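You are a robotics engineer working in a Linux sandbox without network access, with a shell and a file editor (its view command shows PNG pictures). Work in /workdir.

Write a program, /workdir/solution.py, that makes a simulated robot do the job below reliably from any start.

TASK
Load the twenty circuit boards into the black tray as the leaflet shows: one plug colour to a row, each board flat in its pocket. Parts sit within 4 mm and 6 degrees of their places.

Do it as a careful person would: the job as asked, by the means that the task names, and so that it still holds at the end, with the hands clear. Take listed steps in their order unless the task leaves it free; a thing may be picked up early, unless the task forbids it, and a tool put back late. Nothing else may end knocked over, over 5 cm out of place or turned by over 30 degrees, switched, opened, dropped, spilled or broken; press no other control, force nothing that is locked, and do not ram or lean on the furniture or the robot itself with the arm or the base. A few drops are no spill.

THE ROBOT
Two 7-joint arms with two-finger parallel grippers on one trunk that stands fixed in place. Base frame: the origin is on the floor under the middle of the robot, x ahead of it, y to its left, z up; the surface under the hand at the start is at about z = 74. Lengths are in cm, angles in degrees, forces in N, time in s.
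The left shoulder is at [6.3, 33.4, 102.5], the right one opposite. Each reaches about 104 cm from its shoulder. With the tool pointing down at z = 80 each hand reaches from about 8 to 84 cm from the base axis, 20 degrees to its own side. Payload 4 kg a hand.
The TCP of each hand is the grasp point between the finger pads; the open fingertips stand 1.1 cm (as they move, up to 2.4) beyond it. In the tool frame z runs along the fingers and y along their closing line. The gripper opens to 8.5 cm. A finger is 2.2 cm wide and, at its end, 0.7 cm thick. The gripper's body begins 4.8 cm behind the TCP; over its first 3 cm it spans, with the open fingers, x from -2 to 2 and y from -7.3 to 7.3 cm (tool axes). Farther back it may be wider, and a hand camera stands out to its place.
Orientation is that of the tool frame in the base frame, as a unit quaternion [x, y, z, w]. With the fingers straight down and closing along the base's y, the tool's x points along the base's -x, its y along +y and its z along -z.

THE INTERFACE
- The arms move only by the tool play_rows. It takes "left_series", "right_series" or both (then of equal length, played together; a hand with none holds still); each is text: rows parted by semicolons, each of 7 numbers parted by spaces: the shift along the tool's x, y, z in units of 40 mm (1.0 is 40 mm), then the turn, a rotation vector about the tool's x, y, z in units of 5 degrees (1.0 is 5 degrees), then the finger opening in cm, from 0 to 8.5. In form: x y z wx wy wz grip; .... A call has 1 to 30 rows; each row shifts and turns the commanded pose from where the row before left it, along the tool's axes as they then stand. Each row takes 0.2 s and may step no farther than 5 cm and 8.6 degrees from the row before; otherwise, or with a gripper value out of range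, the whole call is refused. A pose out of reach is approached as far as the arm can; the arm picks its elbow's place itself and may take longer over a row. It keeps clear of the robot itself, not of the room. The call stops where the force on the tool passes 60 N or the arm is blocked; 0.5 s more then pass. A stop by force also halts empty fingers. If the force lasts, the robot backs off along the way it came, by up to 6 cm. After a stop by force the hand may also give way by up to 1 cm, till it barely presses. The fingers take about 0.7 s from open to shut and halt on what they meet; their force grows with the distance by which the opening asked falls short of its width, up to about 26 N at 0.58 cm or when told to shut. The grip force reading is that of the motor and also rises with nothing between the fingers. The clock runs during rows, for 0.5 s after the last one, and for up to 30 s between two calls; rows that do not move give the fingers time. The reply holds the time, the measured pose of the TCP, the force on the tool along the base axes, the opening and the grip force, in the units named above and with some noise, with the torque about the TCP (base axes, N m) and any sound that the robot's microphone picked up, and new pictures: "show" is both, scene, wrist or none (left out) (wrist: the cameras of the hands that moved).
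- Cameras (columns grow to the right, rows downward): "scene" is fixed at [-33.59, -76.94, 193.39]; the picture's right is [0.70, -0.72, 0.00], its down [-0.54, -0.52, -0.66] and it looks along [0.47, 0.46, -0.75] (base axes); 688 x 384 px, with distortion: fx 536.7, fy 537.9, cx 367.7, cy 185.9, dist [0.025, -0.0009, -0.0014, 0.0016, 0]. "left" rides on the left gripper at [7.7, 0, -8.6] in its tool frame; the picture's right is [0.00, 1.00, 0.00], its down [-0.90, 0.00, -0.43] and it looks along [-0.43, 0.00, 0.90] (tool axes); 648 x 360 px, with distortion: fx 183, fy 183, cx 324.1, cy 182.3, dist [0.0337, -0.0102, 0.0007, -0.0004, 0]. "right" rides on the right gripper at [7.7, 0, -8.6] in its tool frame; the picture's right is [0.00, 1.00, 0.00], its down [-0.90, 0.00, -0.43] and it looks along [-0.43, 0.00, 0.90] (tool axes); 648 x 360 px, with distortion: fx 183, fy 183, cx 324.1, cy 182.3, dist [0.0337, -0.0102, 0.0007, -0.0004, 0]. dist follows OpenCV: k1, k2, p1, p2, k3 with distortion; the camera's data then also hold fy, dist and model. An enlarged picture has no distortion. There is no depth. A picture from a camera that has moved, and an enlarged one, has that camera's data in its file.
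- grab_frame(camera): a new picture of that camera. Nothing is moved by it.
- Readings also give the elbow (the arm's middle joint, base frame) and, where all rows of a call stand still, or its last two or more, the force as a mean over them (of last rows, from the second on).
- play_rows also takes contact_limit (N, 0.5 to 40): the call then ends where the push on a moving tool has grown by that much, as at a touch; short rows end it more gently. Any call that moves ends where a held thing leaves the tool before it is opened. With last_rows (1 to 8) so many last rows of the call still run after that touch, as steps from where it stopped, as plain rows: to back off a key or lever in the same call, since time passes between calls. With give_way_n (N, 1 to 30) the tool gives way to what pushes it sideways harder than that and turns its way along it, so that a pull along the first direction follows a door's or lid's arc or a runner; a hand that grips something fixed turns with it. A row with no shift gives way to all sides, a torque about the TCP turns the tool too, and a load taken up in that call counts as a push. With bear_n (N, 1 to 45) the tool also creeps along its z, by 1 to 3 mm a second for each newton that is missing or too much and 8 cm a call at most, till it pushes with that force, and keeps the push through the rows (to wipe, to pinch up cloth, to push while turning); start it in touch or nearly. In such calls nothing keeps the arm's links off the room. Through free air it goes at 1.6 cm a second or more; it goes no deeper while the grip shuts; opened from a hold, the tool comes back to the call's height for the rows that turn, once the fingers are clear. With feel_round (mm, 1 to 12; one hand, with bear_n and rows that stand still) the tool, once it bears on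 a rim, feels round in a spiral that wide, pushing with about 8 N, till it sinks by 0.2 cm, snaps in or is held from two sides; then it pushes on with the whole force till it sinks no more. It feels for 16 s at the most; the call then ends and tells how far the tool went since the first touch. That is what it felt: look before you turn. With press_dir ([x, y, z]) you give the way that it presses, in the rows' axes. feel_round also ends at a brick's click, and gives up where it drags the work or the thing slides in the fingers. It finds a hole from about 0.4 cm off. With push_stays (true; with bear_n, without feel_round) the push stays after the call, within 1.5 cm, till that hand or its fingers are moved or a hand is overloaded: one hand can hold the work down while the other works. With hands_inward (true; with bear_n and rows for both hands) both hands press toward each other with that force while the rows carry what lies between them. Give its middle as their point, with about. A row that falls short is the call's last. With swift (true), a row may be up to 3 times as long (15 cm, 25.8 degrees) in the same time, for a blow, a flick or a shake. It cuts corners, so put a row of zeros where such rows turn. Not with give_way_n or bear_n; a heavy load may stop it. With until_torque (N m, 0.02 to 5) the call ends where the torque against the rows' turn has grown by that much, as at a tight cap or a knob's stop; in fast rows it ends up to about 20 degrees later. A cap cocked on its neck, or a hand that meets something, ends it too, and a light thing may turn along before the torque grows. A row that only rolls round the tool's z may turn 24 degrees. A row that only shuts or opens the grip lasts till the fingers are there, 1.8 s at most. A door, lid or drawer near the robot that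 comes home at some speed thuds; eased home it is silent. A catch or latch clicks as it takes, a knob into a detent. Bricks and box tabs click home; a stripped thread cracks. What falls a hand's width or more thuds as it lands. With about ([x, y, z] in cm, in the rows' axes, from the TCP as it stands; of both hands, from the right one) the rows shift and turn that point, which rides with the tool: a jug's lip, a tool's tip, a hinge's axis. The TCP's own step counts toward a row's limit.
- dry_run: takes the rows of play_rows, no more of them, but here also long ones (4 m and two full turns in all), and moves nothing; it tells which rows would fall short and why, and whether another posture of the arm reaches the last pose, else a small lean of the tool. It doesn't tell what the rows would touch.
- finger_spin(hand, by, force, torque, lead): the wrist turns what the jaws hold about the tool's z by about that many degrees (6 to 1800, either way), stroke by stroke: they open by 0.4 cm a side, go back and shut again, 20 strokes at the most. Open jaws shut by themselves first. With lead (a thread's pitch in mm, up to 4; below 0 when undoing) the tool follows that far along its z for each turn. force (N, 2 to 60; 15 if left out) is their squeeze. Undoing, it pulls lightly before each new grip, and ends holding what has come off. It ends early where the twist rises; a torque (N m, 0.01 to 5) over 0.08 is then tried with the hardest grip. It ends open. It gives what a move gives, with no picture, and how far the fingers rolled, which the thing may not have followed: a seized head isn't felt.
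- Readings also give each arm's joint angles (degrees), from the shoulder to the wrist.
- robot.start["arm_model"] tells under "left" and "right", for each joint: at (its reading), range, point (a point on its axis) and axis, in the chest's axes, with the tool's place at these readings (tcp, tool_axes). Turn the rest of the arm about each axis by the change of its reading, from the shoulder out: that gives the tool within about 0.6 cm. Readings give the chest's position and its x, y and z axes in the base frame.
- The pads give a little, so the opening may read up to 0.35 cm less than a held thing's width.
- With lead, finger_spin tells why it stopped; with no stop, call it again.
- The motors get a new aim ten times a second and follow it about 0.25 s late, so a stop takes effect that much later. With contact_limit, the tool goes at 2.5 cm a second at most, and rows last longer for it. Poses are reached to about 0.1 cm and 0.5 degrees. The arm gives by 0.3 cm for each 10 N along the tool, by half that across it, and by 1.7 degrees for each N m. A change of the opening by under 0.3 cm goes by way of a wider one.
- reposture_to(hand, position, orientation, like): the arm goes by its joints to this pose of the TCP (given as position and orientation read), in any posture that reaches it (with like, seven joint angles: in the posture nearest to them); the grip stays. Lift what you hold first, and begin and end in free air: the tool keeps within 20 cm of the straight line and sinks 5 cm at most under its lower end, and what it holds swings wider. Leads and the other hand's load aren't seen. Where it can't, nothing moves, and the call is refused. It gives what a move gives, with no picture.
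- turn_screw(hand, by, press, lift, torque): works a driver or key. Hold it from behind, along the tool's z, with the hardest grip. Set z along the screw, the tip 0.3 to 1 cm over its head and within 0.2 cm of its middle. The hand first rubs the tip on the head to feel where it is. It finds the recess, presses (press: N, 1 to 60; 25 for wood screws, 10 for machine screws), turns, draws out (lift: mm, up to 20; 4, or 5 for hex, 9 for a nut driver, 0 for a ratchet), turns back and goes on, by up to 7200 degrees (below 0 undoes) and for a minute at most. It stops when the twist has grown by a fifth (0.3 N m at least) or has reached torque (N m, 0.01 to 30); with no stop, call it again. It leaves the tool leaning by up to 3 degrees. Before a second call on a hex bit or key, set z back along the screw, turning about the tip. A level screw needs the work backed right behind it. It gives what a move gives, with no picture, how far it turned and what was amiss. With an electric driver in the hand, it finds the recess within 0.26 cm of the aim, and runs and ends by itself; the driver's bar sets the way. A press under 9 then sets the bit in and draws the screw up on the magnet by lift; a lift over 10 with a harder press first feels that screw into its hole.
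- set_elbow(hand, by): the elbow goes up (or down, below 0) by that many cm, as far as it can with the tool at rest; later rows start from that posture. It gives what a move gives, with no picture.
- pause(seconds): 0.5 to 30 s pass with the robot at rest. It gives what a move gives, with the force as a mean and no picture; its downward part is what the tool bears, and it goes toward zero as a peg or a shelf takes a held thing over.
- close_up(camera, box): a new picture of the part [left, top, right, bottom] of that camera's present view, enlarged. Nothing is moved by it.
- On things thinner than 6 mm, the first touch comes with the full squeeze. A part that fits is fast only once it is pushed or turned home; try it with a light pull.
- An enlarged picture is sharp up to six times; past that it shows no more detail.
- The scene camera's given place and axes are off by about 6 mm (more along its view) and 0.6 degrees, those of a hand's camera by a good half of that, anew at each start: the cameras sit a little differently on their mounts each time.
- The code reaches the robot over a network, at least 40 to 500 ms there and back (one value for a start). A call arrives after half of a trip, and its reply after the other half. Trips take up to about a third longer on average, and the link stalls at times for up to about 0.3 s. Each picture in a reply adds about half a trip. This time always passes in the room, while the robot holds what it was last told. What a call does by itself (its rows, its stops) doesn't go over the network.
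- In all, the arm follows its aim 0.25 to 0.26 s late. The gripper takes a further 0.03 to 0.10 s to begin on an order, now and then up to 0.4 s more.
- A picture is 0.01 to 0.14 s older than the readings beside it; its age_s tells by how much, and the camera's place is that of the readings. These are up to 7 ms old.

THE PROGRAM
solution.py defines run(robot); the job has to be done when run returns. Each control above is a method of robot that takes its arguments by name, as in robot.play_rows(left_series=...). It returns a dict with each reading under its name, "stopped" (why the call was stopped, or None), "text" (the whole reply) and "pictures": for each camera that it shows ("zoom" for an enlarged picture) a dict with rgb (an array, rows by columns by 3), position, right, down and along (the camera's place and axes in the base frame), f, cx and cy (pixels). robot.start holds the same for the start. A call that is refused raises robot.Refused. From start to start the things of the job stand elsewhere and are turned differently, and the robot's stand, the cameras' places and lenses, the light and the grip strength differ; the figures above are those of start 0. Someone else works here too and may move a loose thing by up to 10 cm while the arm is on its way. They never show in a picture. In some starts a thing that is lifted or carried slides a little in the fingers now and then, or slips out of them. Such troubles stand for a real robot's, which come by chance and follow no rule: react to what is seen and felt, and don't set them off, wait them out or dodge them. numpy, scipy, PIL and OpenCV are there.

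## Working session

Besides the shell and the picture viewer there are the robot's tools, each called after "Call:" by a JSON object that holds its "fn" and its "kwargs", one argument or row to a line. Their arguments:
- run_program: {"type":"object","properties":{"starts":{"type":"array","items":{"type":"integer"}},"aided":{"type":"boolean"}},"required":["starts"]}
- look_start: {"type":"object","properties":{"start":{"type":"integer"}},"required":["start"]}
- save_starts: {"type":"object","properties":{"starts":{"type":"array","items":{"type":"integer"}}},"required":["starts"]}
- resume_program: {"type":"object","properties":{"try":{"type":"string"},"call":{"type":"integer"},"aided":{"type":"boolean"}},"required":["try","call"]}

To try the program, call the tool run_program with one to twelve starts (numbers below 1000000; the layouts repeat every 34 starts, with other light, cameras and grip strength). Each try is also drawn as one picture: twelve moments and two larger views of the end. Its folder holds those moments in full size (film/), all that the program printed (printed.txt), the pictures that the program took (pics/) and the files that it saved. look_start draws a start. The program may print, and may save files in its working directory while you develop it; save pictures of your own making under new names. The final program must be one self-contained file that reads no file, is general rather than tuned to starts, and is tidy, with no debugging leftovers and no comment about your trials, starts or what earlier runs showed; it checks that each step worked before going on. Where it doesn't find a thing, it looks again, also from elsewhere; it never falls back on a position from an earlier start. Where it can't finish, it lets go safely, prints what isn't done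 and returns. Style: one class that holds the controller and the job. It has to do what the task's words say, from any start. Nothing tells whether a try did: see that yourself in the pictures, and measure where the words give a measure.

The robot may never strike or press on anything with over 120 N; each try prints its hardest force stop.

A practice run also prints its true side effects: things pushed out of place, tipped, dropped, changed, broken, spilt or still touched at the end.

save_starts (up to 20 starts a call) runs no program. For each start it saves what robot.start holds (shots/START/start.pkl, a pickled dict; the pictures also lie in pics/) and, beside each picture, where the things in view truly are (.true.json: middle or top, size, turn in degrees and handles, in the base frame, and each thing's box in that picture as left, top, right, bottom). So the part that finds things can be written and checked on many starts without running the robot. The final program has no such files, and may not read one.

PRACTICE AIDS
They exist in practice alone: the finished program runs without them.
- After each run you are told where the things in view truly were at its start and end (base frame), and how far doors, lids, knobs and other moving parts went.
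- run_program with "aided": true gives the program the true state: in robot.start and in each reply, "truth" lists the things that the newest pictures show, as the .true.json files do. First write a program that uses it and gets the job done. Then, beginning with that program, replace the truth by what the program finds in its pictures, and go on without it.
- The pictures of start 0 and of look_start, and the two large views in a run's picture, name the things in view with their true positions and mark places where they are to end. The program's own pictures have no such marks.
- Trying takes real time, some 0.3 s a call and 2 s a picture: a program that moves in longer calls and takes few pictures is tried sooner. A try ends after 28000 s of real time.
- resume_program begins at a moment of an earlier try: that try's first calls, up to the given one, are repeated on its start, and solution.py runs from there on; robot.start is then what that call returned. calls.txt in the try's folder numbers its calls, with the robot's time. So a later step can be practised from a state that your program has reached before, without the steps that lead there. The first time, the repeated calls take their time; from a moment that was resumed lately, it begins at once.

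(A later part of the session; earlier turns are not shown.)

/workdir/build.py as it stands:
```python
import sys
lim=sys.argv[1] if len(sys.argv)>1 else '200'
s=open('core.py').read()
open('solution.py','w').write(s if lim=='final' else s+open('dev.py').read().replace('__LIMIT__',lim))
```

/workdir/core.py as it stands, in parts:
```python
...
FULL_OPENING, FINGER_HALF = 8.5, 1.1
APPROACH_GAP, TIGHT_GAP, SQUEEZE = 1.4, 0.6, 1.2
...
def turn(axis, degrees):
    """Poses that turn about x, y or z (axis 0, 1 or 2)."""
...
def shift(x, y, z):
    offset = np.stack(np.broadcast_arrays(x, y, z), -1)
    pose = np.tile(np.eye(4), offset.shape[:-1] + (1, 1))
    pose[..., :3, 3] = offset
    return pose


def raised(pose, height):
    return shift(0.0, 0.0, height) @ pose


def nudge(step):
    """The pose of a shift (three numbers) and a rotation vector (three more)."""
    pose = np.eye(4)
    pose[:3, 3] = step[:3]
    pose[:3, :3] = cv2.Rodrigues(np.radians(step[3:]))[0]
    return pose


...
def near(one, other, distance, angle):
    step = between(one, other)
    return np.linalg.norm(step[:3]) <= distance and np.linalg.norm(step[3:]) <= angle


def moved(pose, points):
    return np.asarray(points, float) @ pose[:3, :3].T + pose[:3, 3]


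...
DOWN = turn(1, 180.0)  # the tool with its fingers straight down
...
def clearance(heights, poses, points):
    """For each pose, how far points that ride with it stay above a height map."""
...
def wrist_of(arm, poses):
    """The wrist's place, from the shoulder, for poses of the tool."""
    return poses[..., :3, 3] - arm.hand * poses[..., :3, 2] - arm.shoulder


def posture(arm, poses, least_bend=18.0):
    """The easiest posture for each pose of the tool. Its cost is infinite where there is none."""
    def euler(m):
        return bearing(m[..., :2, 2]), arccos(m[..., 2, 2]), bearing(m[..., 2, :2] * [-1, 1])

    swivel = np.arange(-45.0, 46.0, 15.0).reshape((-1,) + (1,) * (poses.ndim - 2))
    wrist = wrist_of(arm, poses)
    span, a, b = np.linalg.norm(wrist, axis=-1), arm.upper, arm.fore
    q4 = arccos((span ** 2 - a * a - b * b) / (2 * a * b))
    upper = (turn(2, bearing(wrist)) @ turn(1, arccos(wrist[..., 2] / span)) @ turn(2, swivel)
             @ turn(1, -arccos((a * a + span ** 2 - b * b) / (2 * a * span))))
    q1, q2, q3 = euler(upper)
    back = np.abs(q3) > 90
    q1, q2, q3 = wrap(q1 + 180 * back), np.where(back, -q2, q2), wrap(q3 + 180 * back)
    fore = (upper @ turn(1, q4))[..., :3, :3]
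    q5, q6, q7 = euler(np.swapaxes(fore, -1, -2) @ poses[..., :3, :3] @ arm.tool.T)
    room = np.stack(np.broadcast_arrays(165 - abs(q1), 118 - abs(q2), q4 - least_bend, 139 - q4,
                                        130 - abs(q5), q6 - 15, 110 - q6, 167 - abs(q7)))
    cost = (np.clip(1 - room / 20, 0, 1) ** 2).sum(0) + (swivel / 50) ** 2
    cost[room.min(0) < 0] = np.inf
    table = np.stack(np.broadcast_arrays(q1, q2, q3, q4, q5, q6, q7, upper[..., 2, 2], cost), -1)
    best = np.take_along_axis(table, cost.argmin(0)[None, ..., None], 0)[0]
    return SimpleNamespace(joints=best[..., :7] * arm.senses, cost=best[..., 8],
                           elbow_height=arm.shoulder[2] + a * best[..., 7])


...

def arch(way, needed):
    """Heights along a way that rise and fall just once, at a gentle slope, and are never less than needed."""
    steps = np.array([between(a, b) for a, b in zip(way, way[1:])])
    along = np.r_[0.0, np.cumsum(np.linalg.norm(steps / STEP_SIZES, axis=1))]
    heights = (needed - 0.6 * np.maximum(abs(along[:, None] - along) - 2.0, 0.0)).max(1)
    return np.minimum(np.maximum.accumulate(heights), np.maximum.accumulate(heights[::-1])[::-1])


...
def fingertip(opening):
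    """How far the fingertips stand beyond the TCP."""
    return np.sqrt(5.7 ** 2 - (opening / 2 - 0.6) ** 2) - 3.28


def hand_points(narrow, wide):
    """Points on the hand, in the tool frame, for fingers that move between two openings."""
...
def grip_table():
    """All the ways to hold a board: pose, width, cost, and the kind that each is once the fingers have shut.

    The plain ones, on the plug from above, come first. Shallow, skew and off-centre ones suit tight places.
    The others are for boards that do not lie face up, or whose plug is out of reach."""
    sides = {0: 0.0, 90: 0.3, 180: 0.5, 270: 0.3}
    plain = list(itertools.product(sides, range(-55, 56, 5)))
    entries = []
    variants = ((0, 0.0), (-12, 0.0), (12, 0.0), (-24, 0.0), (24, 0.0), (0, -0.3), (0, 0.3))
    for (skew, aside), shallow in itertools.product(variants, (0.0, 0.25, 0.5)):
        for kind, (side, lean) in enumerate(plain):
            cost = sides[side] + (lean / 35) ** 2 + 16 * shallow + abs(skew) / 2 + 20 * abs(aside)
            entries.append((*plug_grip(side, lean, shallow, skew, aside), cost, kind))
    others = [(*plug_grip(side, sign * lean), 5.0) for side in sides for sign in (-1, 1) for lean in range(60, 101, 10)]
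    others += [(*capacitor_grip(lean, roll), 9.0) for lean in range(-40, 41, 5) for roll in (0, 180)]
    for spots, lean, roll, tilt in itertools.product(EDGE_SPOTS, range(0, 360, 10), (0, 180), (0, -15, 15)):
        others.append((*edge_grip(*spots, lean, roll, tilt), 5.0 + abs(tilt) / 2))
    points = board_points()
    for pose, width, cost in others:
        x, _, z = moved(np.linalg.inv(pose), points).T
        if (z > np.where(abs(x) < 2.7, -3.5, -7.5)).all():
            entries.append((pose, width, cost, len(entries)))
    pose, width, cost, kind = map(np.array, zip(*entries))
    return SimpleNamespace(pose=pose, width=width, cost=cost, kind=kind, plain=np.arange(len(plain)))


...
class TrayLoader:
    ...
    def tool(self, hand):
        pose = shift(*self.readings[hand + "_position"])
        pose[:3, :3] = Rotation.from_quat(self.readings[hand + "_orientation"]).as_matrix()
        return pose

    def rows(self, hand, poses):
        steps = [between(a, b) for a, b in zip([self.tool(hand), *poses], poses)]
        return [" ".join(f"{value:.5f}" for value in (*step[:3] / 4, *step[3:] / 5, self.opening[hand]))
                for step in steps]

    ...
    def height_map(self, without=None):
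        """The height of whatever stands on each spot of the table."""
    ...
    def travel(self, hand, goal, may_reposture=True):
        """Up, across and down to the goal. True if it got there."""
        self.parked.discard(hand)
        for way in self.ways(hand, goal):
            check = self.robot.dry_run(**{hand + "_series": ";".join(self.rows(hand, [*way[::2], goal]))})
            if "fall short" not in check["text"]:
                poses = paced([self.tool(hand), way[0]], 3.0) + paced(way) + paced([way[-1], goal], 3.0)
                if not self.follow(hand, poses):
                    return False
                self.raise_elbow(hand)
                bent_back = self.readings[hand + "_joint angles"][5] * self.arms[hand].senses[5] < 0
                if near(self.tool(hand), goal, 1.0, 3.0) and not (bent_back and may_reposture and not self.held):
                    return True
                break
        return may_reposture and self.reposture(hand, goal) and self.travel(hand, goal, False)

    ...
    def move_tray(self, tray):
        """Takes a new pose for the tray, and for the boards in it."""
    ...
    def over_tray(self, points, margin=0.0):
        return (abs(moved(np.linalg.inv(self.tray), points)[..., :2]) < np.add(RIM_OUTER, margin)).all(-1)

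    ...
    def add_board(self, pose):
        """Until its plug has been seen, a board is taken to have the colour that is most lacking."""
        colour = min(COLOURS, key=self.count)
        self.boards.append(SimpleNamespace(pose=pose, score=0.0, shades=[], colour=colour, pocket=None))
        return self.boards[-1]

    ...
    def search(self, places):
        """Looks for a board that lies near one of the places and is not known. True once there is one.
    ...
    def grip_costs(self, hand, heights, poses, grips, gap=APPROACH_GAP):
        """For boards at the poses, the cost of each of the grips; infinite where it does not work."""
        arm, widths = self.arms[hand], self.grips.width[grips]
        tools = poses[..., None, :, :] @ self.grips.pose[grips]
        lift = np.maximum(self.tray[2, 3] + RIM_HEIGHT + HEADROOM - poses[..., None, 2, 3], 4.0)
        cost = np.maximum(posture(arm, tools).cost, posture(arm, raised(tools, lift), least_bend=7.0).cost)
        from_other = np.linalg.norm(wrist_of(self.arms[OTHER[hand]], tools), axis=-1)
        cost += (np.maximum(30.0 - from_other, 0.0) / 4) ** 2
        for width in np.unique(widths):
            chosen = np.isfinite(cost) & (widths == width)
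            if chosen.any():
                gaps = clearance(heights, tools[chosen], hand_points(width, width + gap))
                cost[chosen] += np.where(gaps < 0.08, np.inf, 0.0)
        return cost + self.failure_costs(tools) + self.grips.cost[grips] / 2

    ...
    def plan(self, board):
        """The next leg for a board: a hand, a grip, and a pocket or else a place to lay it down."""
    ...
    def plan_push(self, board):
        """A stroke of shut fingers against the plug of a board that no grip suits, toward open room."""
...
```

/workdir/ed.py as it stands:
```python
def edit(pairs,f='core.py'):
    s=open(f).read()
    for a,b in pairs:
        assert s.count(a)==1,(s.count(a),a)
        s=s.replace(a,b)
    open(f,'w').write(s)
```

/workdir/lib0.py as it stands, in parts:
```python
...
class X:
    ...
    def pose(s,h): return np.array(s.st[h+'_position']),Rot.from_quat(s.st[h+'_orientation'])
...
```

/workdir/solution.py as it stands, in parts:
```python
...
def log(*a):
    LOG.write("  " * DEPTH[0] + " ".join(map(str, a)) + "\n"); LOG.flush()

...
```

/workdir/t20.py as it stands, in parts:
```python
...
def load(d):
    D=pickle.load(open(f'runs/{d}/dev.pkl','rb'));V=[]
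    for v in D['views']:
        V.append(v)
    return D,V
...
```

View /workdir/v/a.png

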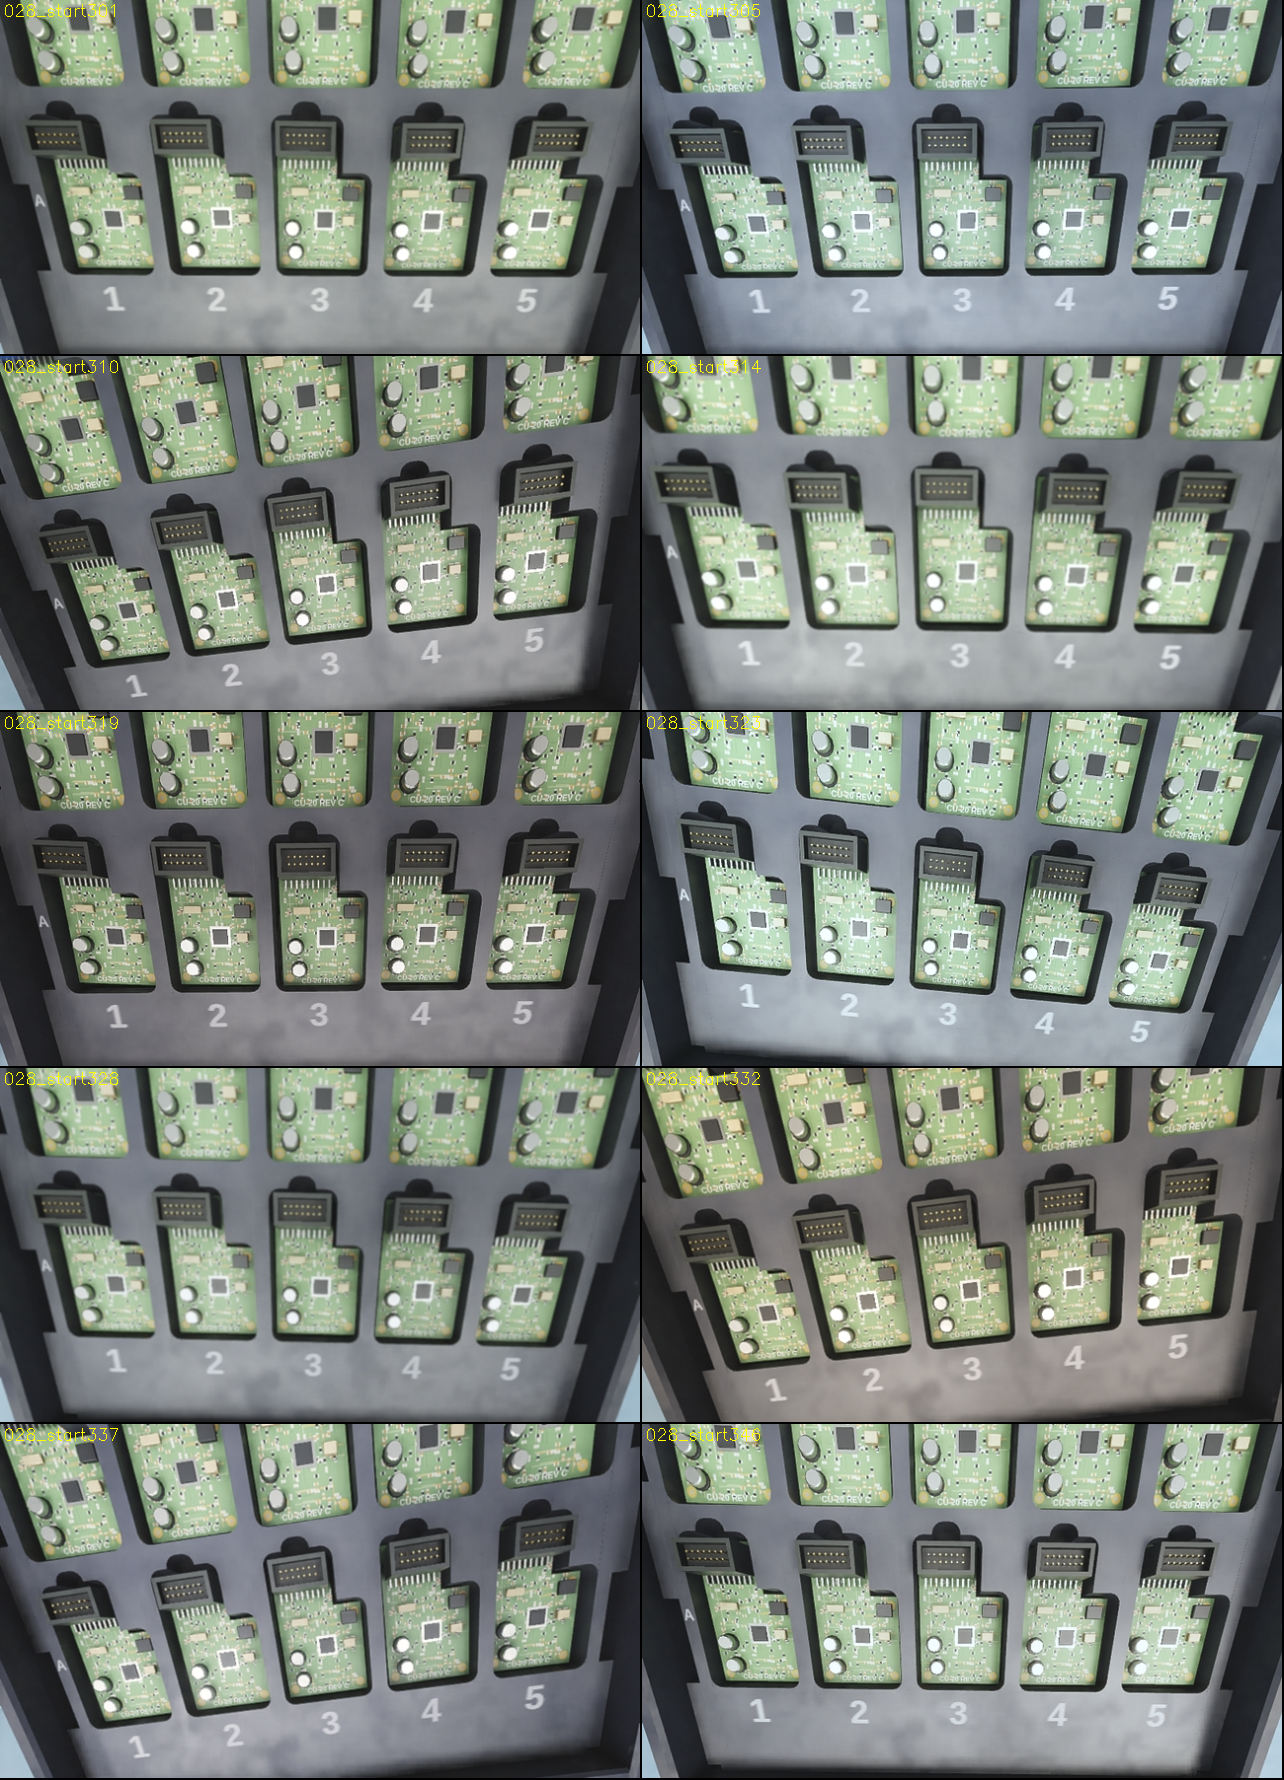

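```bash
cd /workdir && sed -n 1350,1480p runs/028_start301/log.txt | sed -E 's/ q \[.*\]//' | cut -c1-210
```

```text
        fits view157 [52] P(38.46 0.11 77.15 y-0.7 t0.6)
      =measure True <black P(38.46 0.11 77.14 y-0.8 t0.0) pk=17> seat [ 0.06  0.1   0.06 -0.   -0.01 -0.83]
    =release None 
  =deliver None 
  plan <black P(90.92 18.81 74.08 y174.0 t0.0) pk=None>
  =plan leg<c5.1 <black P(90.92 18.81 74.08 y174.0 t0.0) pk=None> left g199(side0 lean20 var2) -> P(38.41 -7.35 77.58 y0.1 t0.0) pk=True> 
  pick leg<c5.1 <black P(90.92 18.81 74.08 y174.0 t0.0) pk=None> left g199(side0 lean20 var2) -> P(38.41 -7.35 77.58 y0.1 t0.0) pk=True>
    travel left T(87.07 18.26 82.27 y174.0 t20.0)
      #635 t1123.7 play_rows left rows16 [59.22  1.26 86.05] F [ 0.2 -0.2  0.7] o 8.52 g 0.1 
      #636 t1127.7 play_rows left rows16 [86.88 18.3  82.24] F [ 0.1 -0.3  0.5] o 8.52 g 0.1 
    =travel True 
    measure left <black P(90.92 18.81 74.08 y174.0 t0.0) pk=None>
      fits view158 [55] P(90.84 18.76 74.07 y174.1 t0.3)
    =measure True <black P(90.84 18.76 74.07 y174.1 t0.0) pk=None>
    #638 t1129.9 play_rows left rows2 [86.87 18.34 82.2 ] F [-1.   0.9  0.1] o 4.92 g 0.1 
    settle left T(86.99 18.20 80.06 y174.1 t20.0) [[0.00,0.00,2.00]] 0.15
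      #639 t1131.5 play_rows left rows4 [87.2  18.19 79.96] F [ 0.6 -0.6 -0.8] o 4.92 g 0.0 
      #640 t1132.5 play_rows left rows1 [87.03 18.28 80.17] F [ 0.6 -0.3  0.3] o 4.92 g 0.0 
    =settle True 
    feel_to left T(86.99 18.20 78.26 y174.1 t20.0)
      #641 t1134.6 play_rows left rows6 [86.96 18.2  78.19] F [ 0.1  0.3 -0.9] o 4.92 g 0.1 
    =feel_to True 
    #642 t1136.2 play_rows left rows2 [86.98 18.18 78.23] F [0.1 0.3 0.7] o 3.49 g 25.9 
    #643 t1138.0 play_rows left rows5 [86.98 18.15 81.21] F [-1.  -0.2  0.1] o 2.33 g 0.0 
    measure_held
    =measure_held False 
    release 1.40
      #644 t1139.6 play_rows left rows2 [86.98 18.15 81.22] F [-0.1  0.7 -0.2] o 4.91 g 0.0 
      #645 t1141.5 play_rows left rows4 [86.89 18.18 85.33] F [1.1 0.7 0.3] o 4.91 g 0.1 
      #646 t1143.1 play_rows left rows2 [86.89 18.17 85.36] F [-0.5 -0.2  0.4] o 8.52 g 0.0 
      measure left <black P(90.84 18.76 74.07 y174.1 t0.0) pk=None>
        fits view159 [55] P(90.58 18.79 74.04 y174.6 t0.7)
      =measure True <black P(90.58 18.78 74.07 y174.6 t0.0) pk=None>
      visit <black P(90.58 18.78 74.07 y174.6 t0.0) pk=None>
        travel left T(85.40 25.52 84.40 y109.7 t19.1)
          #649 t1148.0 play_rows left rows15 [85.38 25.5  84.27] F [-0.5  0.4  0. ] o 8.52 g 0.1 
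        =travel True 
        measure left <black P(90.58 18.78 74.07 y174.6 t0.0) pk=None>
          fits view160 [55] P(90.60 18.88 74.03 y174.5 t0.3)
        =measure True <black P(90.59 18.88 74.07 y174.5 t0.0) pk=None>
      =visit None 
    =release None 
  =pick False 
  plan <black P(90.59 18.88 74.07 y174.5 t0.0) pk=None>
  =plan ns cinf 
  plan_push <black P(90.59 18.88 74.07 y174.5 t0.0) pk=None>
  =plan_push push<cinf <black P(90.59 18.88 74.07 y174.5 t0.0) pk=None> left T(81.78 17.26 77.41 y0.0 t40.0) -> T(87.78 17.26 77.41 y0.0 t40.0)> 
  recount black
    visit <black P(90.59 18.88 74.07 y174.5 t0.0) pk=None>
      travel left T(85.40 25.61 84.40 y109.8 t19.1)
        #652 t1152.6 play_rows left rows9 [85.46 25.69 84.33] F [-0.2  0.7 -0.2] o 8.52 g 0.0 
      =travel True 
      measure left <black P(90.59 18.88 74.07 y174.5 t0.0) pk=None>
        fits view161 [55] P(90.58 18.89 74.03 y174.5 t0.3)
      =measure True <black P(90.57 18.89 74.07 y174.5 t0.0) pk=None>
    =visit None 
  =recount None 
  plan <black P(90.57 18.89 74.07 y174.5 t0.0) pk=None>
  =plan ns cinf 
  plan_push <black P(90.57 18.89 74.07 y174.5 t0.0) pk=None>
  =plan_push push<cinf <black P(90.57 18.89 74.07 y174.5 t0.0) pk=None> left T(81.76 17.27 77.41 y0.0 t40.0) -> T(87.76 17.27 77.41 y0.0 t40.0)> 
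=load_row None 
check_tray
  travel left T(65.33 -0.35 91.66 y-176.5 t6.5)
    #655 t1158.8 play_rows left rows17 [65.45 -0.49 91.66] F [-0.4 -0.6  0.5] o 8.52 g 0.0 
  =travel True 
  TRAYFIT view162 n1 [-0.06 -0.13  0.03] local [-0.06 -0.12] sum 49.00 min 0.00
  measure left <white P(71.97 14.74 77.08 y-0.0 t0.0) pk=0>
    fits view163 [52] P(72.00 14.71 77.17 y0.0 t0.2)
  =measure True <white P(72.00 14.71 77.16 y0.1 t0.0) pk=0> seat [ 0.08  0.07  0.09  0.03 -0.   -0.04]
  measure left <white P(71.98 7.36 77.15 y0.2 t0.0) pk=1>
    fits view164 [54] P(71.95 7.34 77.13 y0.2 t0.3)
  =measure True <white P(71.95 7.34 77.12 y0.2 t0.0) pk=1> seat [ 0.02  0.05  0.04  0.02 -0.    0.13]
  measure left <white P(71.98 -14.77 77.15 y0.2 t0.0) pk=4>
    fits view165 [45] P(71.94 -14.81 77.12 y0.3 t0.5)
  =measure True <white P(71.93 -14.84 77.08 y0.1 t0.1) pk=4> seat [-0.04 -0.05  0.    0.02 -0.05  0.03]
  measure left <white P(72.21 -7.52 77.17 y0.3 t0.0) pk=3>
    fits view166 [54] P(72.16 -7.55 77.15 y0.4 t0.7)
  =measure True <white P(72.16 -7.57 77.08 y0.3 t0.0) pk=3> seat [ 0.21 -0.14  0.    0.   -0.02  0.15]
  measure left <white P(71.98 -0.02 77.17 y-0.1 t0.0) pk=2>
    fits view167 [51] P(71.95 -0.06 77.14 y-0.1 t1.0)
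  =measure True <white P(71.95 -0.06 77.08 y-0.1 t0.0) pk=2> seat [ 0.01  0.01  0.    0.    0.01 -0.21]
  travel left T(38.16 60.01 100.08 y-140.0 t0.0)
    #663 t1167.5 play_rows left rows21 [ 38.12  59.97 100.43] F [-0.6  0.6 -0.4] o 8.52 g 0.0 
  =travel True 
  travel right T(54.07 -0.21 91.66 y-179.0 t6.5)
    #665 t1172.7 play_rows right rows20 [54.04 -0.1  91.54] F [0.2 0.3 0.4] o 8.53 g 0.1 
  =travel True 
  TRAYFIT view168 n1 [-0.04  0.17 -0.07] local [-0.04  0.17] sum 48.00 min 0.00
  measure right <orange P(60.84 -14.69 77.15 y-0.0 t0.0) pk=9>
    fits view169 [48] P(60.78 -14.74 77.12 y0.1 t0.3)
  =measure True <orange P(60.78 -14.77 77.08 y-0.0 t0.0) pk=9> seat [ 0.07 -0.13  0.    0.   -0.02 -0.05]
  measure right <orange P(60.75 -7.24 77.17 y-0.0 t0.0) pk=8>
    fits view170 [50] P(60.71 -7.26 77.15 y0.1 t0.5)
  =measure True <orange P(60.70 -7.28 77.08 y-0.0 t0.0) pk=8> seat [-0.    0.01  0.   -0.    0.   -0.07]
  measure right <orange P(60.66 14.91 77.20 y0.2 t0.0) pk=5>
    fits view171 [47] P(60.66 14.92 77.15 y0.3 t0.2)
  =measure True <orange P(60.66 14.93 77.12 y0.2 t0.0) pk=5> seat [-0.03  0.14  0.05  0.01  0.01  0.2 ]
  measure right <orange P(60.77 7.46 77.15 y-0.3 t0.0) pk=6>
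    fits view172 [53] P(60.69 7.47 77.13 y-0.3 t0.3)
  =measure True <orange P(60.69 7.47 77.11 y-0.3 t0.0) pk=6> seat [-0.01  0.04  0.03  0.01  0.01 -0.34]
  measure right <orange P(60.86 0.09 77.15 y-0.3 t0.0) pk=7>
    fits view173 [54] P(60.77 0.06 77.15 y-0.3 t1.0)
  =measure True <orange P(60.77 0.06 77.08 y-0.2 t0.0) pk=7> seat [ 0.07 -0.01  0.    0.    0.01 -0.28]
  travel right T(38.16 -59.99 100.08 y140.0 t0.0)
    #673 t1181.2 play_rows right rows20 [ 38.06 -60.09 100.15] F [-0.8  0.6 -0.4] o 8.53 g 0.0 
  =travel True 
  travel left T(42.88 0.90 91.66 y172.9 t6.5)
    #675 t1186.2 play_rows left rows19 [42.99  0.8  91.85] F [ 0.  -0.7 -0.1] o 8.52 g 0.1 
  =travel True 
  TRAYFIT view174 n1 [ 0.02 -0.14  0.04] local [ 0.02 -0.15] sum 49.00 min 0.00
  measure left <blue P(49.56 14.48 77.15 y0.0 t0.0) pk=10>
    fits view175 [52] P(49.48 14.51 77.15 y0.1 t0.3)
  =measure True <blue P(49.48 14.51 77.15 y0.1 t0.0) pk=10> seat [-0.03 -0.13  0.08  0.03 -0.01  0.07]
  measure left <blue P(49.54 7.23 77.16 y0.3 t0.0) pk=11>
    fits view176 [54] P(49.49 7.22 77.13 y0.4 t0.3)
  =measure True <blue P(49.49 7.22 77.12 y0.4 t0.0) pk=11> seat [-0.02 -0.06  0.04  0.01 -0.    0.33]
  measure left <blue P(49.67 -14.86 77.17 y-0.3 t0.0) pk=14>
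    fits view177 [50] P(49.61 -14.92 77.11 y-0.1 t0.4)
  =measure True <blue P(49.61 -14.94 77.08 y-0.3 t0.1) pk=14> seat [ 0.06 -0.14 -0.    0.01 -0.08 -0.38]
  measure left <blue P(49.48 -7.49 77.16 y0.4 t0.0) pk=13>
    fits view178 [50] P(49.44 -7.48 77.16 y0.5 t0.7)
  =measure True <blue P(49.44 -7.50 77.08 y0.4 t0.0) pk=13> seat [-0.1  -0.06  0.    0.   -0.01  0.31]
  measure left <blue P(49.58 0.04 77.15 y0.1 t0.0) pk=12>
    fits view179 [53] P(49.57 -0.01 77.16 y0.1 t1.2)
  =measure True <blue P(49.57 -0.01 77.08 y0.1 t0.0) pk=12> seat [0.04 0.07 0.   0.   0.   0.06]
  travel left T(38.16 60.01 100.08 y-140.0 t0.0)
    #683 t1194.7 play_rows left rows19 [37.96 60.17 99.69] F [ 0.1  1.1 -0.3] o 8.52 g 0.0 
  =travel True 
  travel right T(31.65 -0.15 91.66 y-179.5 t6.5)
    #685 t1199.9 play_rows right rows20 [31.56 -0.18 91.98] F [-0.2 -0.4  0.2] o 8.53 g 0.0 
```

```bash
cd /workdir && sed -n 1500,1560p runs/028_start301/log.txt | sed -E 's/ q \[.*\]//' | grep -v -E 'fits|measure' | cut -c1-210; grep -n -E '^ *#(636|639|641|643) ' runs/028_start301/log.txt; echo; python3 - <<'EOF'
import glob,re,numpy as np
seen={}
for f in sorted(glob.glob('runs/*/log.txt')):
    s=int(re.search(r'start(\d+)',f).group(1)); L=open(f).read()
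    b=re.findall(r'\n *board <(\w+) P\((\S+) (\S+) \S+ y(\S+)',L); t=re.search(r'\n *tray P\((\S+) (\S+)',L)
    if len(b)==20 and t: seen[s%34]=(f,b,t.groups())
print(len(seen))
for k in sorted(seen):
    f,b,t=seen[k]; t=np.array(t,float)
    for c,x,y,a in b:
        x,y=float(x),float(y); r=min(np.hypot(x-6.3,y-33.4),np.hypot(x-6.3,y+33.4))
        if r>78 or (abs(y-t[1])<24): print(k,f[5:-8],np.round(t),c,x,y,a,'r %.1f'%r)
EOF
```

```text
=recount None 
load_row white
=load_row None 
load_row orange
=load_row None 
load_row blue
=load_row None 
load_row black
  plan <black P(90.57 18.89 74.07 y174.5 t0.0) pk=None>
  =plan leg<c8.7 <black P(90.57 18.89 74.07 y174.5 t0.0) pk=None> left g199(side0 lean20 var2) -> P(38.31 -7.27 77.58 y0.0 t0.0) pk=True> 
  pick leg<c8.7 <black P(90.57 18.89 74.07 y174.5 t0.0) pk=None> left g199(side0 lean20 var2) -> P(38.31 -7.27 77.58 y0.0 t0.0) pk=True>
    travel left T(86.73 18.31 82.26 y174.5 t20.0)
      #694 t1214.4 play_rows left rows23 [86.8  18.29 82.27] F [-0.4  0.1  0.9] o 8.52 g 0.0 
    =travel True 
    #696 t1216.6 play_rows left rows2 [86.82 18.33 82.33] F [0.3 1.3 0. ] o 4.14 g 0.1 
    settle left T(86.74 18.17 80.04 y174.6 t20.0) [[0.00,0.00,2.00]] 0.15
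      #697 t1218.2 play_rows left rows4 [86.58 18.14 80.14] F [-0.7  0.7  0.1] o 4.14 g 0.1 
      #698 t1219.2 play_rows left rows1 [86.75 18.15 80.05] F [-0.5 -0.5  0.3] o 4.14 g 0.2 
    =settle True 
    feel_to left T(86.74 18.17 78.24 y174.6 t20.0)
      #699 t1221.2 play_rows left rows6 [86.94 18.17 78.16] F [ 0.2 -0.1 -0.6] o 4.14 g 0.0 
    =feel_to True 
    #700 t1222.6 play_rows left rows2 [86.94 18.15 78.18] F [-0.9 -0.1  0.9] o 3.51 g 25.9 
    #701 t1224.6 play_rows left rows5 [86.84 18.27 81.23] F [0.4 0.  0.1] o 3.51 g 25.7 
  =pick True 
  deliver leg<c8.7 <black P(90.58 18.76 74.05 y174.6 t0.0) pk=None> left g199(side0 lean20 var2) -> P(38.31 -7.27 77.58 y0.0 t0.0) pk=True>
    insert P(-16.80 -7.36 -1.00 y0.0 t0.0)
      travel left T(41.89 -6.46 85.76 y-0.5 t19.9)
        #704 t1232.2 play_rows left rows30 [41.78 -6.39 85.72] F [0.4 0.1 0. ] o 3.51 g 25.8 
      =travel True 
      TRAYFIT view188 n1 [ 0.08 -0.05  0.09] local [ 0.08 -0.08] sum 31.00 min 0.00
      #707 t1234.8 play_rows left rows4 [41.86 -6.57 83.9 ] F [ 0.3  0.3 -0.2] o 3.51 g 26.0 
      settle left T(41.90 -6.46 83.11 y-0.5 t20.4) arr(6, 3) 0.09
        #708 t1235.8 play_rows left rows1 [42.02 -6.57 83.09] F [-0.3 -0.1 -1. ] o 3.51 g 25.4 
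        #709 t1236.9 play_rows left rows1 [41.93 -6.45 83.24] F [ 0.1 -0.5  0.5] o 3.51 g 26.0 
      =settle True 
      feel_to left T(41.90 -6.46 81.28 y-0.5 t20.4)
        #710 t1238.9 play_rows left rows6 [41.86 -6.37 81.29] F [ 0.2 -0.8  1.3] o 3.51 g 25.9 
      =feel_to True 
    =insert True 
    release 0.60
      #712 t1240.8 play_rows left rows2 [41.86 -6.36 81.3 ] F [ 0.8 -0.1 -0.9] o 4.07 g 0.1 
      #713 t1242.4 play_rows left rows4 [41.91 -6.36 85.44] F [-1.   0.5  0.7] o 4.13 g 0.0 
      #714 t1244.0 play_rows left rows2 [41.91 -6.36 85.4 ] F [-0.1 -0.5 -0.5] o 8.51 g 0.0 
    =release None 
  =deliver None 
1359:      #636 t1127.7 play_rows left rows16 [86.88 18.3  82.24] F [ 0.1 -0.3  0.5] o 8.52 g 0.1 q [ 13  74  15  22 -14  65  -2] 
1366:      #639 t1131.5 play_rows left rows4 [87.2  18.19 79.96] F [ 0.6 -0.6 -0.8] o 4.92 g 0.0 q [ 13  76  15  21 -14  64  -2] 
1370:      #641 t1134.6 play_rows left rows6 [86.96 18.2  78.19] F [ 0.1  0.3 -0.9] o 4.92 g 0.1 q [ 14  75  15  26 -14  60  -2] 
1373:    #643 t1138.0 play_rows left rows5 [86.98 18.15 81.21] F [-1.  -0.2  0.1] o 2.33 g 0.0 q [ 14  74  15  23 -13  63  -2] 

33
2 027_start104 [ 55. -10.] black 91.85 6.34 42.0 r 89.7
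3 026_start3 [65. 10.] black 85.37 48.85 -120.0 r 80.6
3 026_start3 [65. 10.] blue 78.84 67.22 48.0 r 80.0
4 028_start310 [65.  0.] black 88.17 41.68 114.0 r 82.3
4 028_start310 [65.  0.] white 95.97 28.88 114.0 r 89.8
7 013_start7 [60. 10.] white 93.19 48.86 -126.0 r 88.3
7 013_start7 [60. 10.] blue 81.1 55.74 84.0 r 78.1
15 025_start287 [60. -5.] black 86.91 26.08 180.0 r 80.9
18 015_start18 [ 55. -10.] black 89.83 13.33 78.0 r 85.9
19 025_start257 [60.  5.] black 96.3 31.82 -174.0 r 90.0
22 028_start328 [65. 10.] black 96.07 39.15 -150.0 r 90.0
22 028_start328 [65. 10.] black 83.17 54.04 18.0 r 79.6
26 028_start332 [65.  0.] black 92.36 28.72 -126.0 r 86.2
29 028_start301 [55.  0.] black 90.92 18.81 174.0 r 85.9
31 028_start337 [60.  5.] black 91.2 31.67 -12.0 r 84.9
33 028_start305 [55. -0.] black 85.53 27.99 66.0 r 79.4
```

```bash
cd /workdir && nproc && cat exp4.py && cat > t33.py <<'EOF'
import pickle, numpy as np, glob, sys, importlib
from types import SimpleNamespace
from multiprocessing import Pool
core=importlib.import_module(sys.argv[1] if len(sys.argv)>1 else 'core')
st=pickle.load(open(sorted(glob.glob('shots/*/start.pkl'))[0],'rb'))
job=core.TrayLoader(SimpleNamespace(start=st,Refused=KeyError))
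job.move_tray(core.shift(55.1,0.,78.57))
def f(a):
    x,y,yaw=a
    job.boards=[]
    b=job.add_board(core.shift(x,y,job.table)@core.turn(2,yaw)); b.colour='black'
    if job.over_tray(core.moved(b.pose,core.BOARD_CORNERS),-0.5).any(): return ' '
    if np.isfinite(job.plan(b).cost): return '.'
    return 'p' if np.isfinite(job.plan_push(b).cost) else 'X'
xs=[87,88,89,90,91,92,94,96]; ys=[0,6,12,19,24]; yaws=range(0,360,30)
with Pool(8) as p: r=np.array(p.map(f,[(x,y,w) for x in xs for y in ys for w in yaws])).reshape(len(xs),len(ys),-1)
print('   ',*['%-14d'%y for y in ys])
for x,row in zip(xs,r): print(x,'',*['|'+''.join(c)+'|' for c in row])
EOF
time OMP_NUM_THREADS=1 python3 t33.py
```

```text
2

class Dev(Dev):
    def work(self):
        self.find_tray(); self.survey(); self.learn_boards()
        for _ in range(5):
            far = [b for b in self.boards if b.pocket is None and b.pose[0, 3] > 84]
            if not far: break
            leg = self.plan(far[0])
            if not np.isfinite(leg.cost): self.visit(far[0])
            elif self.pick(leg): self.deliver(leg)
    0              6              12             19             24            
87  |   X    X.  | |   X    X.  | |   X    X.  | |   .p   X.. | |.......pX...|
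88  |. XXX XXX.. | |. XXX XXX.X | |. ..X XXX.. | |. ..p .XX.. | |.......pX...|
89  |XX..XXXXX.XX| |....XXXXX.XX| |....XXXXX..X| |.....X.XX...| |........X...|
90  |XX..XXXXX.XX| |XX..XXXXX.XX| |.X..XXXX..XX| |.....X.X....| |............|
91  |XXX.XXXXX.XX| |XX..XXXX..XX| |.X..XX.X..X.| |............| |............|
92  |XXX.XX..XXXX| |.XX..X...XX.| |.....X....X.| |.....X......| |............|
94  |...XXX.XXX..| |.......XXX..| |........X...| |............| |............|
96  |XX.XXXXXX..X| |....XXXXXXX.| |....XX.X....| |............| |............|
real	3m47.822s
user	6m37.357s
sys	0m38.379s
```

```bash
cd /workdir && cat > t34.py <<'EOF'
import pickle, numpy as np, glob, sys, importlib, itertools
from types import SimpleNamespace
from multiprocessing import Pool
import core
from core import *
st=pickle.load(open(sorted(glob.glob('shots/*/start.pkl'))[0],'rb'))
job=core.TrayLoader(SimpleNamespace(start=st,Refused=KeyError))
print(job.arms['left'], st['arm_model']['left']['range'])
def margin(pose):
    # best elbow bend over collision-free grips
    heights=job.height_map(); arm=job.arms['left']; tools=pose@job.grips.pose
    ok=np.isfinite(posture(arm,tools,least_bend=0.01).cost)
    for w in np.unique(job.grips.width):
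        c=ok&(job.grips.width==w)
        if c.any(): ok[c]=clearance(heights,tools[c],hand_points(w,w+TIGHT_GAP))>0.08
    if not ok.any(): return -9,-9
    span=np.linalg.norm(wrist_of(arm,tools[ok]),axis=-1); span2=np.linalg.norm(wrist_of(arm,raised(tools[ok],9.45)),axis=-1)
    return arm.upper+arm.fore-span.min(),arm.upper+arm.fore-span2.min()
for t,p in [((55.1,-10),(91.85,6.34,42)),((55.1,-10),(89.83,13.33,78)),((55.1,0),(90.9,18.8,174)),((65.1,0),(95.97,28.88,114)),((60.1,5),(96.3,31.8,-174)),((65.1,10),(96.07,39.15,-150)),((65.1,0),(92.36,28.72,-126)),((60.1,5),(91.2,31.67,-12))]:
    job.move_tray(shift(*t,78.57))
    print(t,p,*['%.1f/%.1f'%margin(shift(p[0]+dx,p[1],job.table)@turn(2,p[2])) for dx in (-2,-1,-.6,-.3,0,.3,.6,1,2)])
EOF
time OMP_NUM_THREADS=1 python3 t34.py; grep -h -o -E ' q \[[^]]*\]' runs/02[5-8]*/log.txt | tr -d '[]' | awk '{print $5}' | sort -n | uniq -c | head -20
```

```text
namespace(shoulder=array([  5.99,  32.99, 102.48]), upper=np.float64(42.07150919889874), fore=np.float64(31.436774433684434), hand=np.float64(30.950005655176625), senses=array([-1.,  1.,  1.,  1.,  1.,  1.,  1.]), tool=array([[-1.00000014e+00,  2.00817237e-06,  5.26883536e-05],
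       [-1.95755954e-06, -1.00000002e+00,  1.15313929e-05],
       [ 5.27083769e-05,  1.16312859e-05,  1.00000013e+00]])) [[-175.0, 175.0], [-126.0, 126.0], [-175.0, 175.0], [2.0, 145.0], [-175.0, 175.0], [-117.0, 117.0], [-175.0, 175.0]]
(55.1, -10) (91.85, 6.34, 42) 2.8/2.0 4.0/3.5 5.6/5.3 5.3/5.0 5.0/4.7 4.7/4.5 4.4/4.2 4.0/3.8 3.1/3.6
(55.1, -10) (89.83, 13.33, 78) 15.5/15.8 14.5/14.8 14.1/14.4 13.8/14.1 13.5/13.8 13.2/13.5 12.9/13.2 12.5/12.8 12.0/12.0
(55.1, 0) (90.9, 18.8, 174) 5.3/4.6 1.9/1.1 1.6/0.3 1.3/0.1 1.5/0.3 1.2/-0.0 1.5/0.2 2.8/1.7 6.3/5.5
(65.1, 0) (95.97, 28.88, 114) 12.9/13.3 12.0/12.3 11.6/11.9 11.3/11.6 11.0/11.3 11.6/11.9 11.3/11.6 10.9/11.2 9.9/10.2
(60.1, 5) (96.3, 31.8, -174) -9.0/-9.0 2.3/1.4 2.4/1.5 4.4/3.7 4.6/3.8 4.4/3.6 4.6/3.8 5.4/4.8 6.9/6.5
(65.1, 10) (96.07, 39.15, -150) 6.2/6.5 5.2/5.5 4.9/5.1 4.6/4.8 4.3/4.6 4.0/4.3 3.7/4.0 3.3/3.6 2.4/2.6
(65.1, 0) (92.36, 28.72, -126) 12.0/13.6 11.0/12.6 10.7/12.2 10.4/11.9 10.1/11.6 9.8/11.3 9.5/11.0 9.1/10.6 8.2/9.6
(60.1, 5) (91.2, 31.67, -12) 13.8/13.3 12.8/12.3 12.4/11.9 12.1/11.6 11.8/11.3 11.5/11.0 11.2/10.7 10.8/10.3 9.8/9.8
      2 1
      4 2
      1 3
      3 12
      2 14
      2 15
      2 17
      3 18
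     13 19
      5 20
      9 21
     13 22
     20 23
     21 24
     28 25
     40 26
     37 27
     50 28
     56 29
     68 30
real	0m1.819s
user	0m1.739s
sys	0m0.052s
```

```bash
cd /workdir && cat > e14.py <<'EOF'
from ed import edit
edit([
('def posture(arm, poses, least_bend=18.0):','def posture(arm, poses, least_bend=16.0):'),
('''def arch(way, needed):''','''def leaned_in(arm, pose):
    """The pose, leaned a little toward the shoulder where the arm would else be at full stretch."""
    wrist = wrist_of(arm, pose)
    span = np.linalg.norm(wrist)
    excess = np.clip(span + 0.4 - arm.upper - arm.fore, 0.0, 1.4)
    axis = np.cross([0.0, 0.0, 1.0], wrist @ pose[:3, :3] / span)
    return pose @ nudge(np.r_[0.0, 0.0, 0.0, np.degrees(excess / arm.hand) * axis / max(axis @ axis, 0.4)])


def arch(way, needed):'''),
('''    def rows(self, hand, poses):
''','''    def rows(self, hand, poses):
        poses = [leaned_in(self.arms[hand], pose) for pose in poses]
'''),
('posture(arm, raised(tools, lift), least_bend=7.0)','posture(arm, raised(tools, lift), least_bend=0.0)'),
('if near(self.tool(hand), goal, 1.0, 3.0) and not (bent_back','if near(self.tool(hand), goal, 1.0, 4.0) and not (bent_back'),
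],f='core.py')
EOF
cp core.py core_v8.py; python3 e14.py && cat > t35.py <<'EOF'
import pickle, numpy as np, glob, sys, importlib, itertools
from types import SimpleNamespace
from multiprocessing import Pool
import core
from core import *
st=pickle.load(open(sorted(glob.glob('shots/*/start.pkl'))[0],'rb'))
job=core.TrayLoader(SimpleNamespace(start=st,Refused=KeyError))
job.move_tray(core.shift(55.1,0.,78.57))
H=job.height_map(); points=hand_points(0.,0.)
def pushable(b,target,up0):
    plug=moved(b.pose,target)
    ways=turn(2,np.array([75.,90.]))
    way,aside,yaw,lean=np.array(list(itertools.product(range(2),(-1,0,1) if up0<1 else (0,),range(0,360,30),range(-50,51,10)))).T
    along,up=np.linspace(-3.8,2.2,5)[:,None],FINGER_HALF*abs(np.sin(np.radians(lean)))
    tools=shift(*plug)@ways[way]@shift(along,aside,up)@turn(2,yaw)@turn(1,lean)@DOWN@shift(0.,0.,-fingertip(0.))
    ok=np.isfinite(posture(job.arms['left'],tools[[0,-1]]).cost.max(0))
    if not ok.any(): return False
    tools=tools[:,ok]
    return (np.minimum(clearance(job.height_map(),tools[0],points),clearance(H,tools,points).min(0))>0.1).any()
def f(a):
    x,y,yaw=a
    job.boards=[]
    b=job.add_board(core.shift(x,y,job.table)@core.turn(2,yaw)); b.colour='black'
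    if job.over_tray(core.moved(b.pose,core.BOARD_CORNERS),-0.5).any(): return ' '
    if np.isfinite(job.grip_costs('left',H,b.pose,slice(None),TIGHT_GAP)).any(): return '.'
    if pushable(b,(3.4,.95,0.8),0): return 'p'
    if pushable(b,(3.4,.95,1.7),0): return 'q'
    if pushable(b,(-2.6,1.7,0.4),0): return 'c'
    return 'X'
xs=[87,88,89,90,91,92,94,96,99]; ys=[0,6,12,19,24]; yaws=range(0,360,30)
with Pool(2) as p: r=np.array(p.map(f,[(x,y,w) for x in xs for y in ys for w in yaws])).reshape(len(xs),len(ys),-1)
print('   ',*['%-14d'%y for y in ys])
for x,row in zip(xs,r): print(x,'',*['|'+''.join(c)+'|' for c in row])
EOF
time OMP_NUM_THREADS=1 python3 t35.py
python3 - <<'EOF'
import glob,re
for f in sorted(glob.glob('runs/0*/log.txt')):
    L=open(f).read().split('\n'); n=0
    for i,l in enumerate(L):
        if re.match(r' *pick leg',l): n+=1
        if re.match(r'    =measure False',l) and 'search' in L[i+1]:
            nxt=next((k.strip() for k in L[i:] if re.match(r' *=inspect True',k)),None)
            print(f[5:-8],'pick',n,l.strip()[15:60])
EOF
```

```text
    0              6              12             19             24            
87  |   X    XX  | |   X    X.  | |   .    c.  | |   .X   X.. | |.......XX...|
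88  |. XXX XXXXX | |. p.X XXX.q | |. ..X XcX.. | |. ..X .XX.. | |........p...|
89  |Xq..XXXXXXXX| |....XXXXX.qq| |....cXXXq..q| |.....X.Xq...| |............|
90  |Xq..XXXXXXXX| |Xq..XXXXX.qX| |.p..cXXX..qq| |.....q.X....| |............|
91  |XXq.XXXXXXXX| |XX..qXXX..XX| |.q..qX.q..X.| |............| |............|
92  |XXq..XXXXXXX| |..q..X...XX.| |.....q......| |............| |............|
94  |...Xq..XXXX.| |.......qcX..| |........c...| |............| |............|
96  |.X.XXXXXXXXX| |....XqqXX.X.| |....qq.c....| |............| |............|
99  |XX...XXXXXXX| |Xp....X...XX| |..........p.| |............| |............|
014_start10 pick 44 <black P(73.75 19.00 87.61 y-97.8 t55.7) pk=N
014_start10 pick 45 <white P(56.35 -24.52 81.48 y-171.4 t43.3) pk
014_start10 pick 45 <white P(53.90 -24.54 80.63 y-167.5 t20.7) pk
014_start11 pick 6 <white P(60.18 -19.92 83.81 y-120.9 t56.5) pk
014_start6 pick 32 <white P(62.85 -28.19 80.17 y-88.2 t29.7) pk=
015_start13 pick 28 <blue P(59.23 6.73 80.34 y-0.3 t60.7) pk=None
015_start13 pick 39 <white P(71.94 7.37 77.05 y0.3 t0.0) pk=1>
015_start13 pick 40 <white P(60.84 0.17 76.66 y0.3 t30.7) pk=None
015_start13 pick 41 <white P(70.45 14.37 80.06 y-0.5 t59.9) pk=No
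015_start13 pick 41 <white P(71.91 7.30 76.98 y0.3 t0.0) pk=1>
015_start13 pick 42 <white P(71.80 7.40 77.07 y0.3 t0.0) pk=1>
015_start14 pick 41 <white P(43.60 19.18 81.03 y165.7 t35.7) pk=N
015_start18 pick 28 <blue P(61.35 -38.06 80.50 y-109.5 t32.0) pk=
016_start24 pick 27 <black P(52.89 41.47 74.06 y-6.0 t0.0) pk=Non
017_start27 pick 20 <blue P(46.59 43.22 74.01 y48.0 t0.0) pk=None
026_start104 pick 0 <white P(41.59 -51.62 74.08 y-54.0 t0.0) pk=N
026_start228 pick 0 <white P(37.41 -37.49 74.15 y-18.0 t0.0) pk=N
028_start332 pick 5 <white P(75.17 -56.84 74.01 y-24.0 t0.0) pk=N
028_start346 pick 5 <white P(53.45 -41.03 74.00 y-87.9 t0.0) pk=N
real	0m8.396s
user	0m15.688s
sys	0m0.096s
```

```bash
cd /workdir && sed -e 's/itertools.product(variants, (0.0, 0.25, 0.5))/itertools.product(variants, (0.0, 0.25, 0.5, 0.75))/' core.py > corex.py && sed -e 's/^import core$/import corex as core/; s/^from core import/from corex import/; /if pushable/d' t35.py > t36.py && OMP_NUM_THREADS=1 python3 t36.py && sed -i -e 's/for lean in range(-40, 41, 5) for roll in (0, 180)/for lean in range(-60, 61, 5) for roll in (0, 180)/' corex.py && OMP_NUM_THREADS=1 python3 t36.py && sed -i -e 's/(24, 0.0), (0, -0.3)/(24, 0.0), (-24,.3),(24,.3),(-24,-.3),(24,-.3),(0, -0.3)/' corex.py && OMP_NUM_THREADS=1 python3 t36.py
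```

```text
    0              6              12             19             24            
87  |   X    XX  | |   .    X.  | |   .    X.  | |   .X   X.. | |.......XX...|
88  |. XXX XXXXX | |. X.X XXX.. | |. ..X XXX.. | |. ..X .X... | |............|
89  |XX..XXXXX.XX| |....XXXXX.XX| |....XXXX...X| |.....X.X....| |............|
90  |XX..XXXXX.XX| |XX..XXXXX.XX| |.X...X....X.| |.....X......| |............|
91  |XXX.XXXX..XX| |X...X.XX..XX| |.......X..X.| |............| |............|
92  |X....X.XXXXX| |.....X...XX.| |............| |............| |............|
94  |...XX..XXXX.| |.......XXX..| |............| |............| |............|
96  |...XXXXXXXXX| |....XXXX....| |....XX......| |............| |............|
99  |XX...XXXXXXX| |XX....X...XX| |..........X.| |............| |............|
    0              6              12             19             24            
87  |   X    XX  | |   .    X.  | |   .    X.  | |   .X   X.. | |.......XX...|
88  |. XXX XXXXX | |. X.X XXX.. | |. ..X XXX.. | |. ..X .X... | |............|
89  |XX..XXXXX.XX| |....XXXXX.XX| |....XXXX...X| |.....X.X....| |............|
90  |XX..XXXXX.XX| |XX..XXXXX.XX| |.X...X....X.| |.....X......| |............|
91  |XXX.XXXX..XX| |X...X.XX..XX| |.......X..X.| |............| |............|
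92  |X....X.XXXXX| |.....X...XX.| |............| |............| |............|
94  |...XX..XXXX.| |.......XXX..| |............| |............| |............|
96  |...XXXXXXXXX| |....XXXX....| |....XX......| |............| |............|
99  |XX...XXXXXXX| |XX....X...XX| |..........X.| |............| |............|
    0              6              12             19             24            
87  |   X    XX  | |   .    X.  | |   .    X.  | |   .X   ... | |.......X....|
88  |. .XX XXXXX | |. ..X XXX.. | |. ..X XX... | |. ... .X... | |............|
89  |X...XXXXX.XX| |....XXXXX...| |.....XXX....| |.....X......| |............|
90  |XX..XXXX..XX| |X...XXXX..XX| |.....X......| |............| |............|
91  |XX...XXX..XX| |......XX..XX| |............| |............| |............|
92  |X....X.X.XXX| |.........XX.| |............| |............| |............|
94  |...X...XXXX.| |.......XX...| |............| |............| |............|
96  |....XXXXX.XX| |....XXXX....| |............| |............| |............|
99  |XX...XXXXXXX| |XX........XX| |..........X.| |............| |............|
```

```bash
cd /workdir && cat > e15.py <<'EOF'
from ed import edit
edit([
('''    variants = ((0, 0.0), (-12, 0.0), (12, 0.0), (-24, 0.0), (24, 0.0), (0, -0.3), (0, 0.3))
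    for (skew, aside), shallow in itertools.product(variants, (0.0, 0.25, 0.5)):
''','''    variants = [*itertools.product((0, -24, 24), (0.0, -0.3, 0.3)), (-12, 0.0), (12, 0.0)]
    for (skew, aside), shallow in itertools.product(variants, (0.0, 0.25, 0.5, 0.75)):
'''),
],f='core.py')
EOF
python3 e15.py && cat > exp6.py <<'EOF'

class Dev(Dev):
    rng = None
    def grip_costs(self, hand, heights, poses, grips, gap=APPROACH_GAP):
        cost = super().grip_costs(hand, heights, poses, grips, gap)
        if isinstance(grips, slice) and self.force is not None:
            g = np.arange(len(cost)); lean = abs((g % 23 - 11) * 5)
            cost = np.where((g // 92 == self.force) & (lean >= 20) & (lean <= 35), cost - self.grips.cost / 2, np.inf)
        return cost
    def plan(self, board):
        if self.rng is None: self.rng = np.random.default_rng(int(abs(self.boards[0].pose[1, 3]) * 10))
        order = [3, 4 * 4 + 2, 4 * 1 + 3, 4 * 5 + 1, 4 * 3 + 3, 4 * 7 + 2, 4 * 2 + 3, 4 * 8 + 3, 4 * 9 + 3, 4 * 5 + 3, 4 * 8 + 0, 3, 4 * 4 + 3, 4 * 7 + 1]
        self.force = None if getattr(board, "tried", False) or not board.score else order[self.picks % len(order)]
        leg = super().plan(board)
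        if not np.isfinite(leg.cost) and self.force is not None:
            self.force = None; leg = super().plan(board)
        board.tried = True
        return leg
EOF
python3 build.py 16 && cat exp6.py >> solution.py && tail -3 solution.py
```

```text
            self.force = None; leg = super().plan(board)
        board.tried = True
        return leg
```

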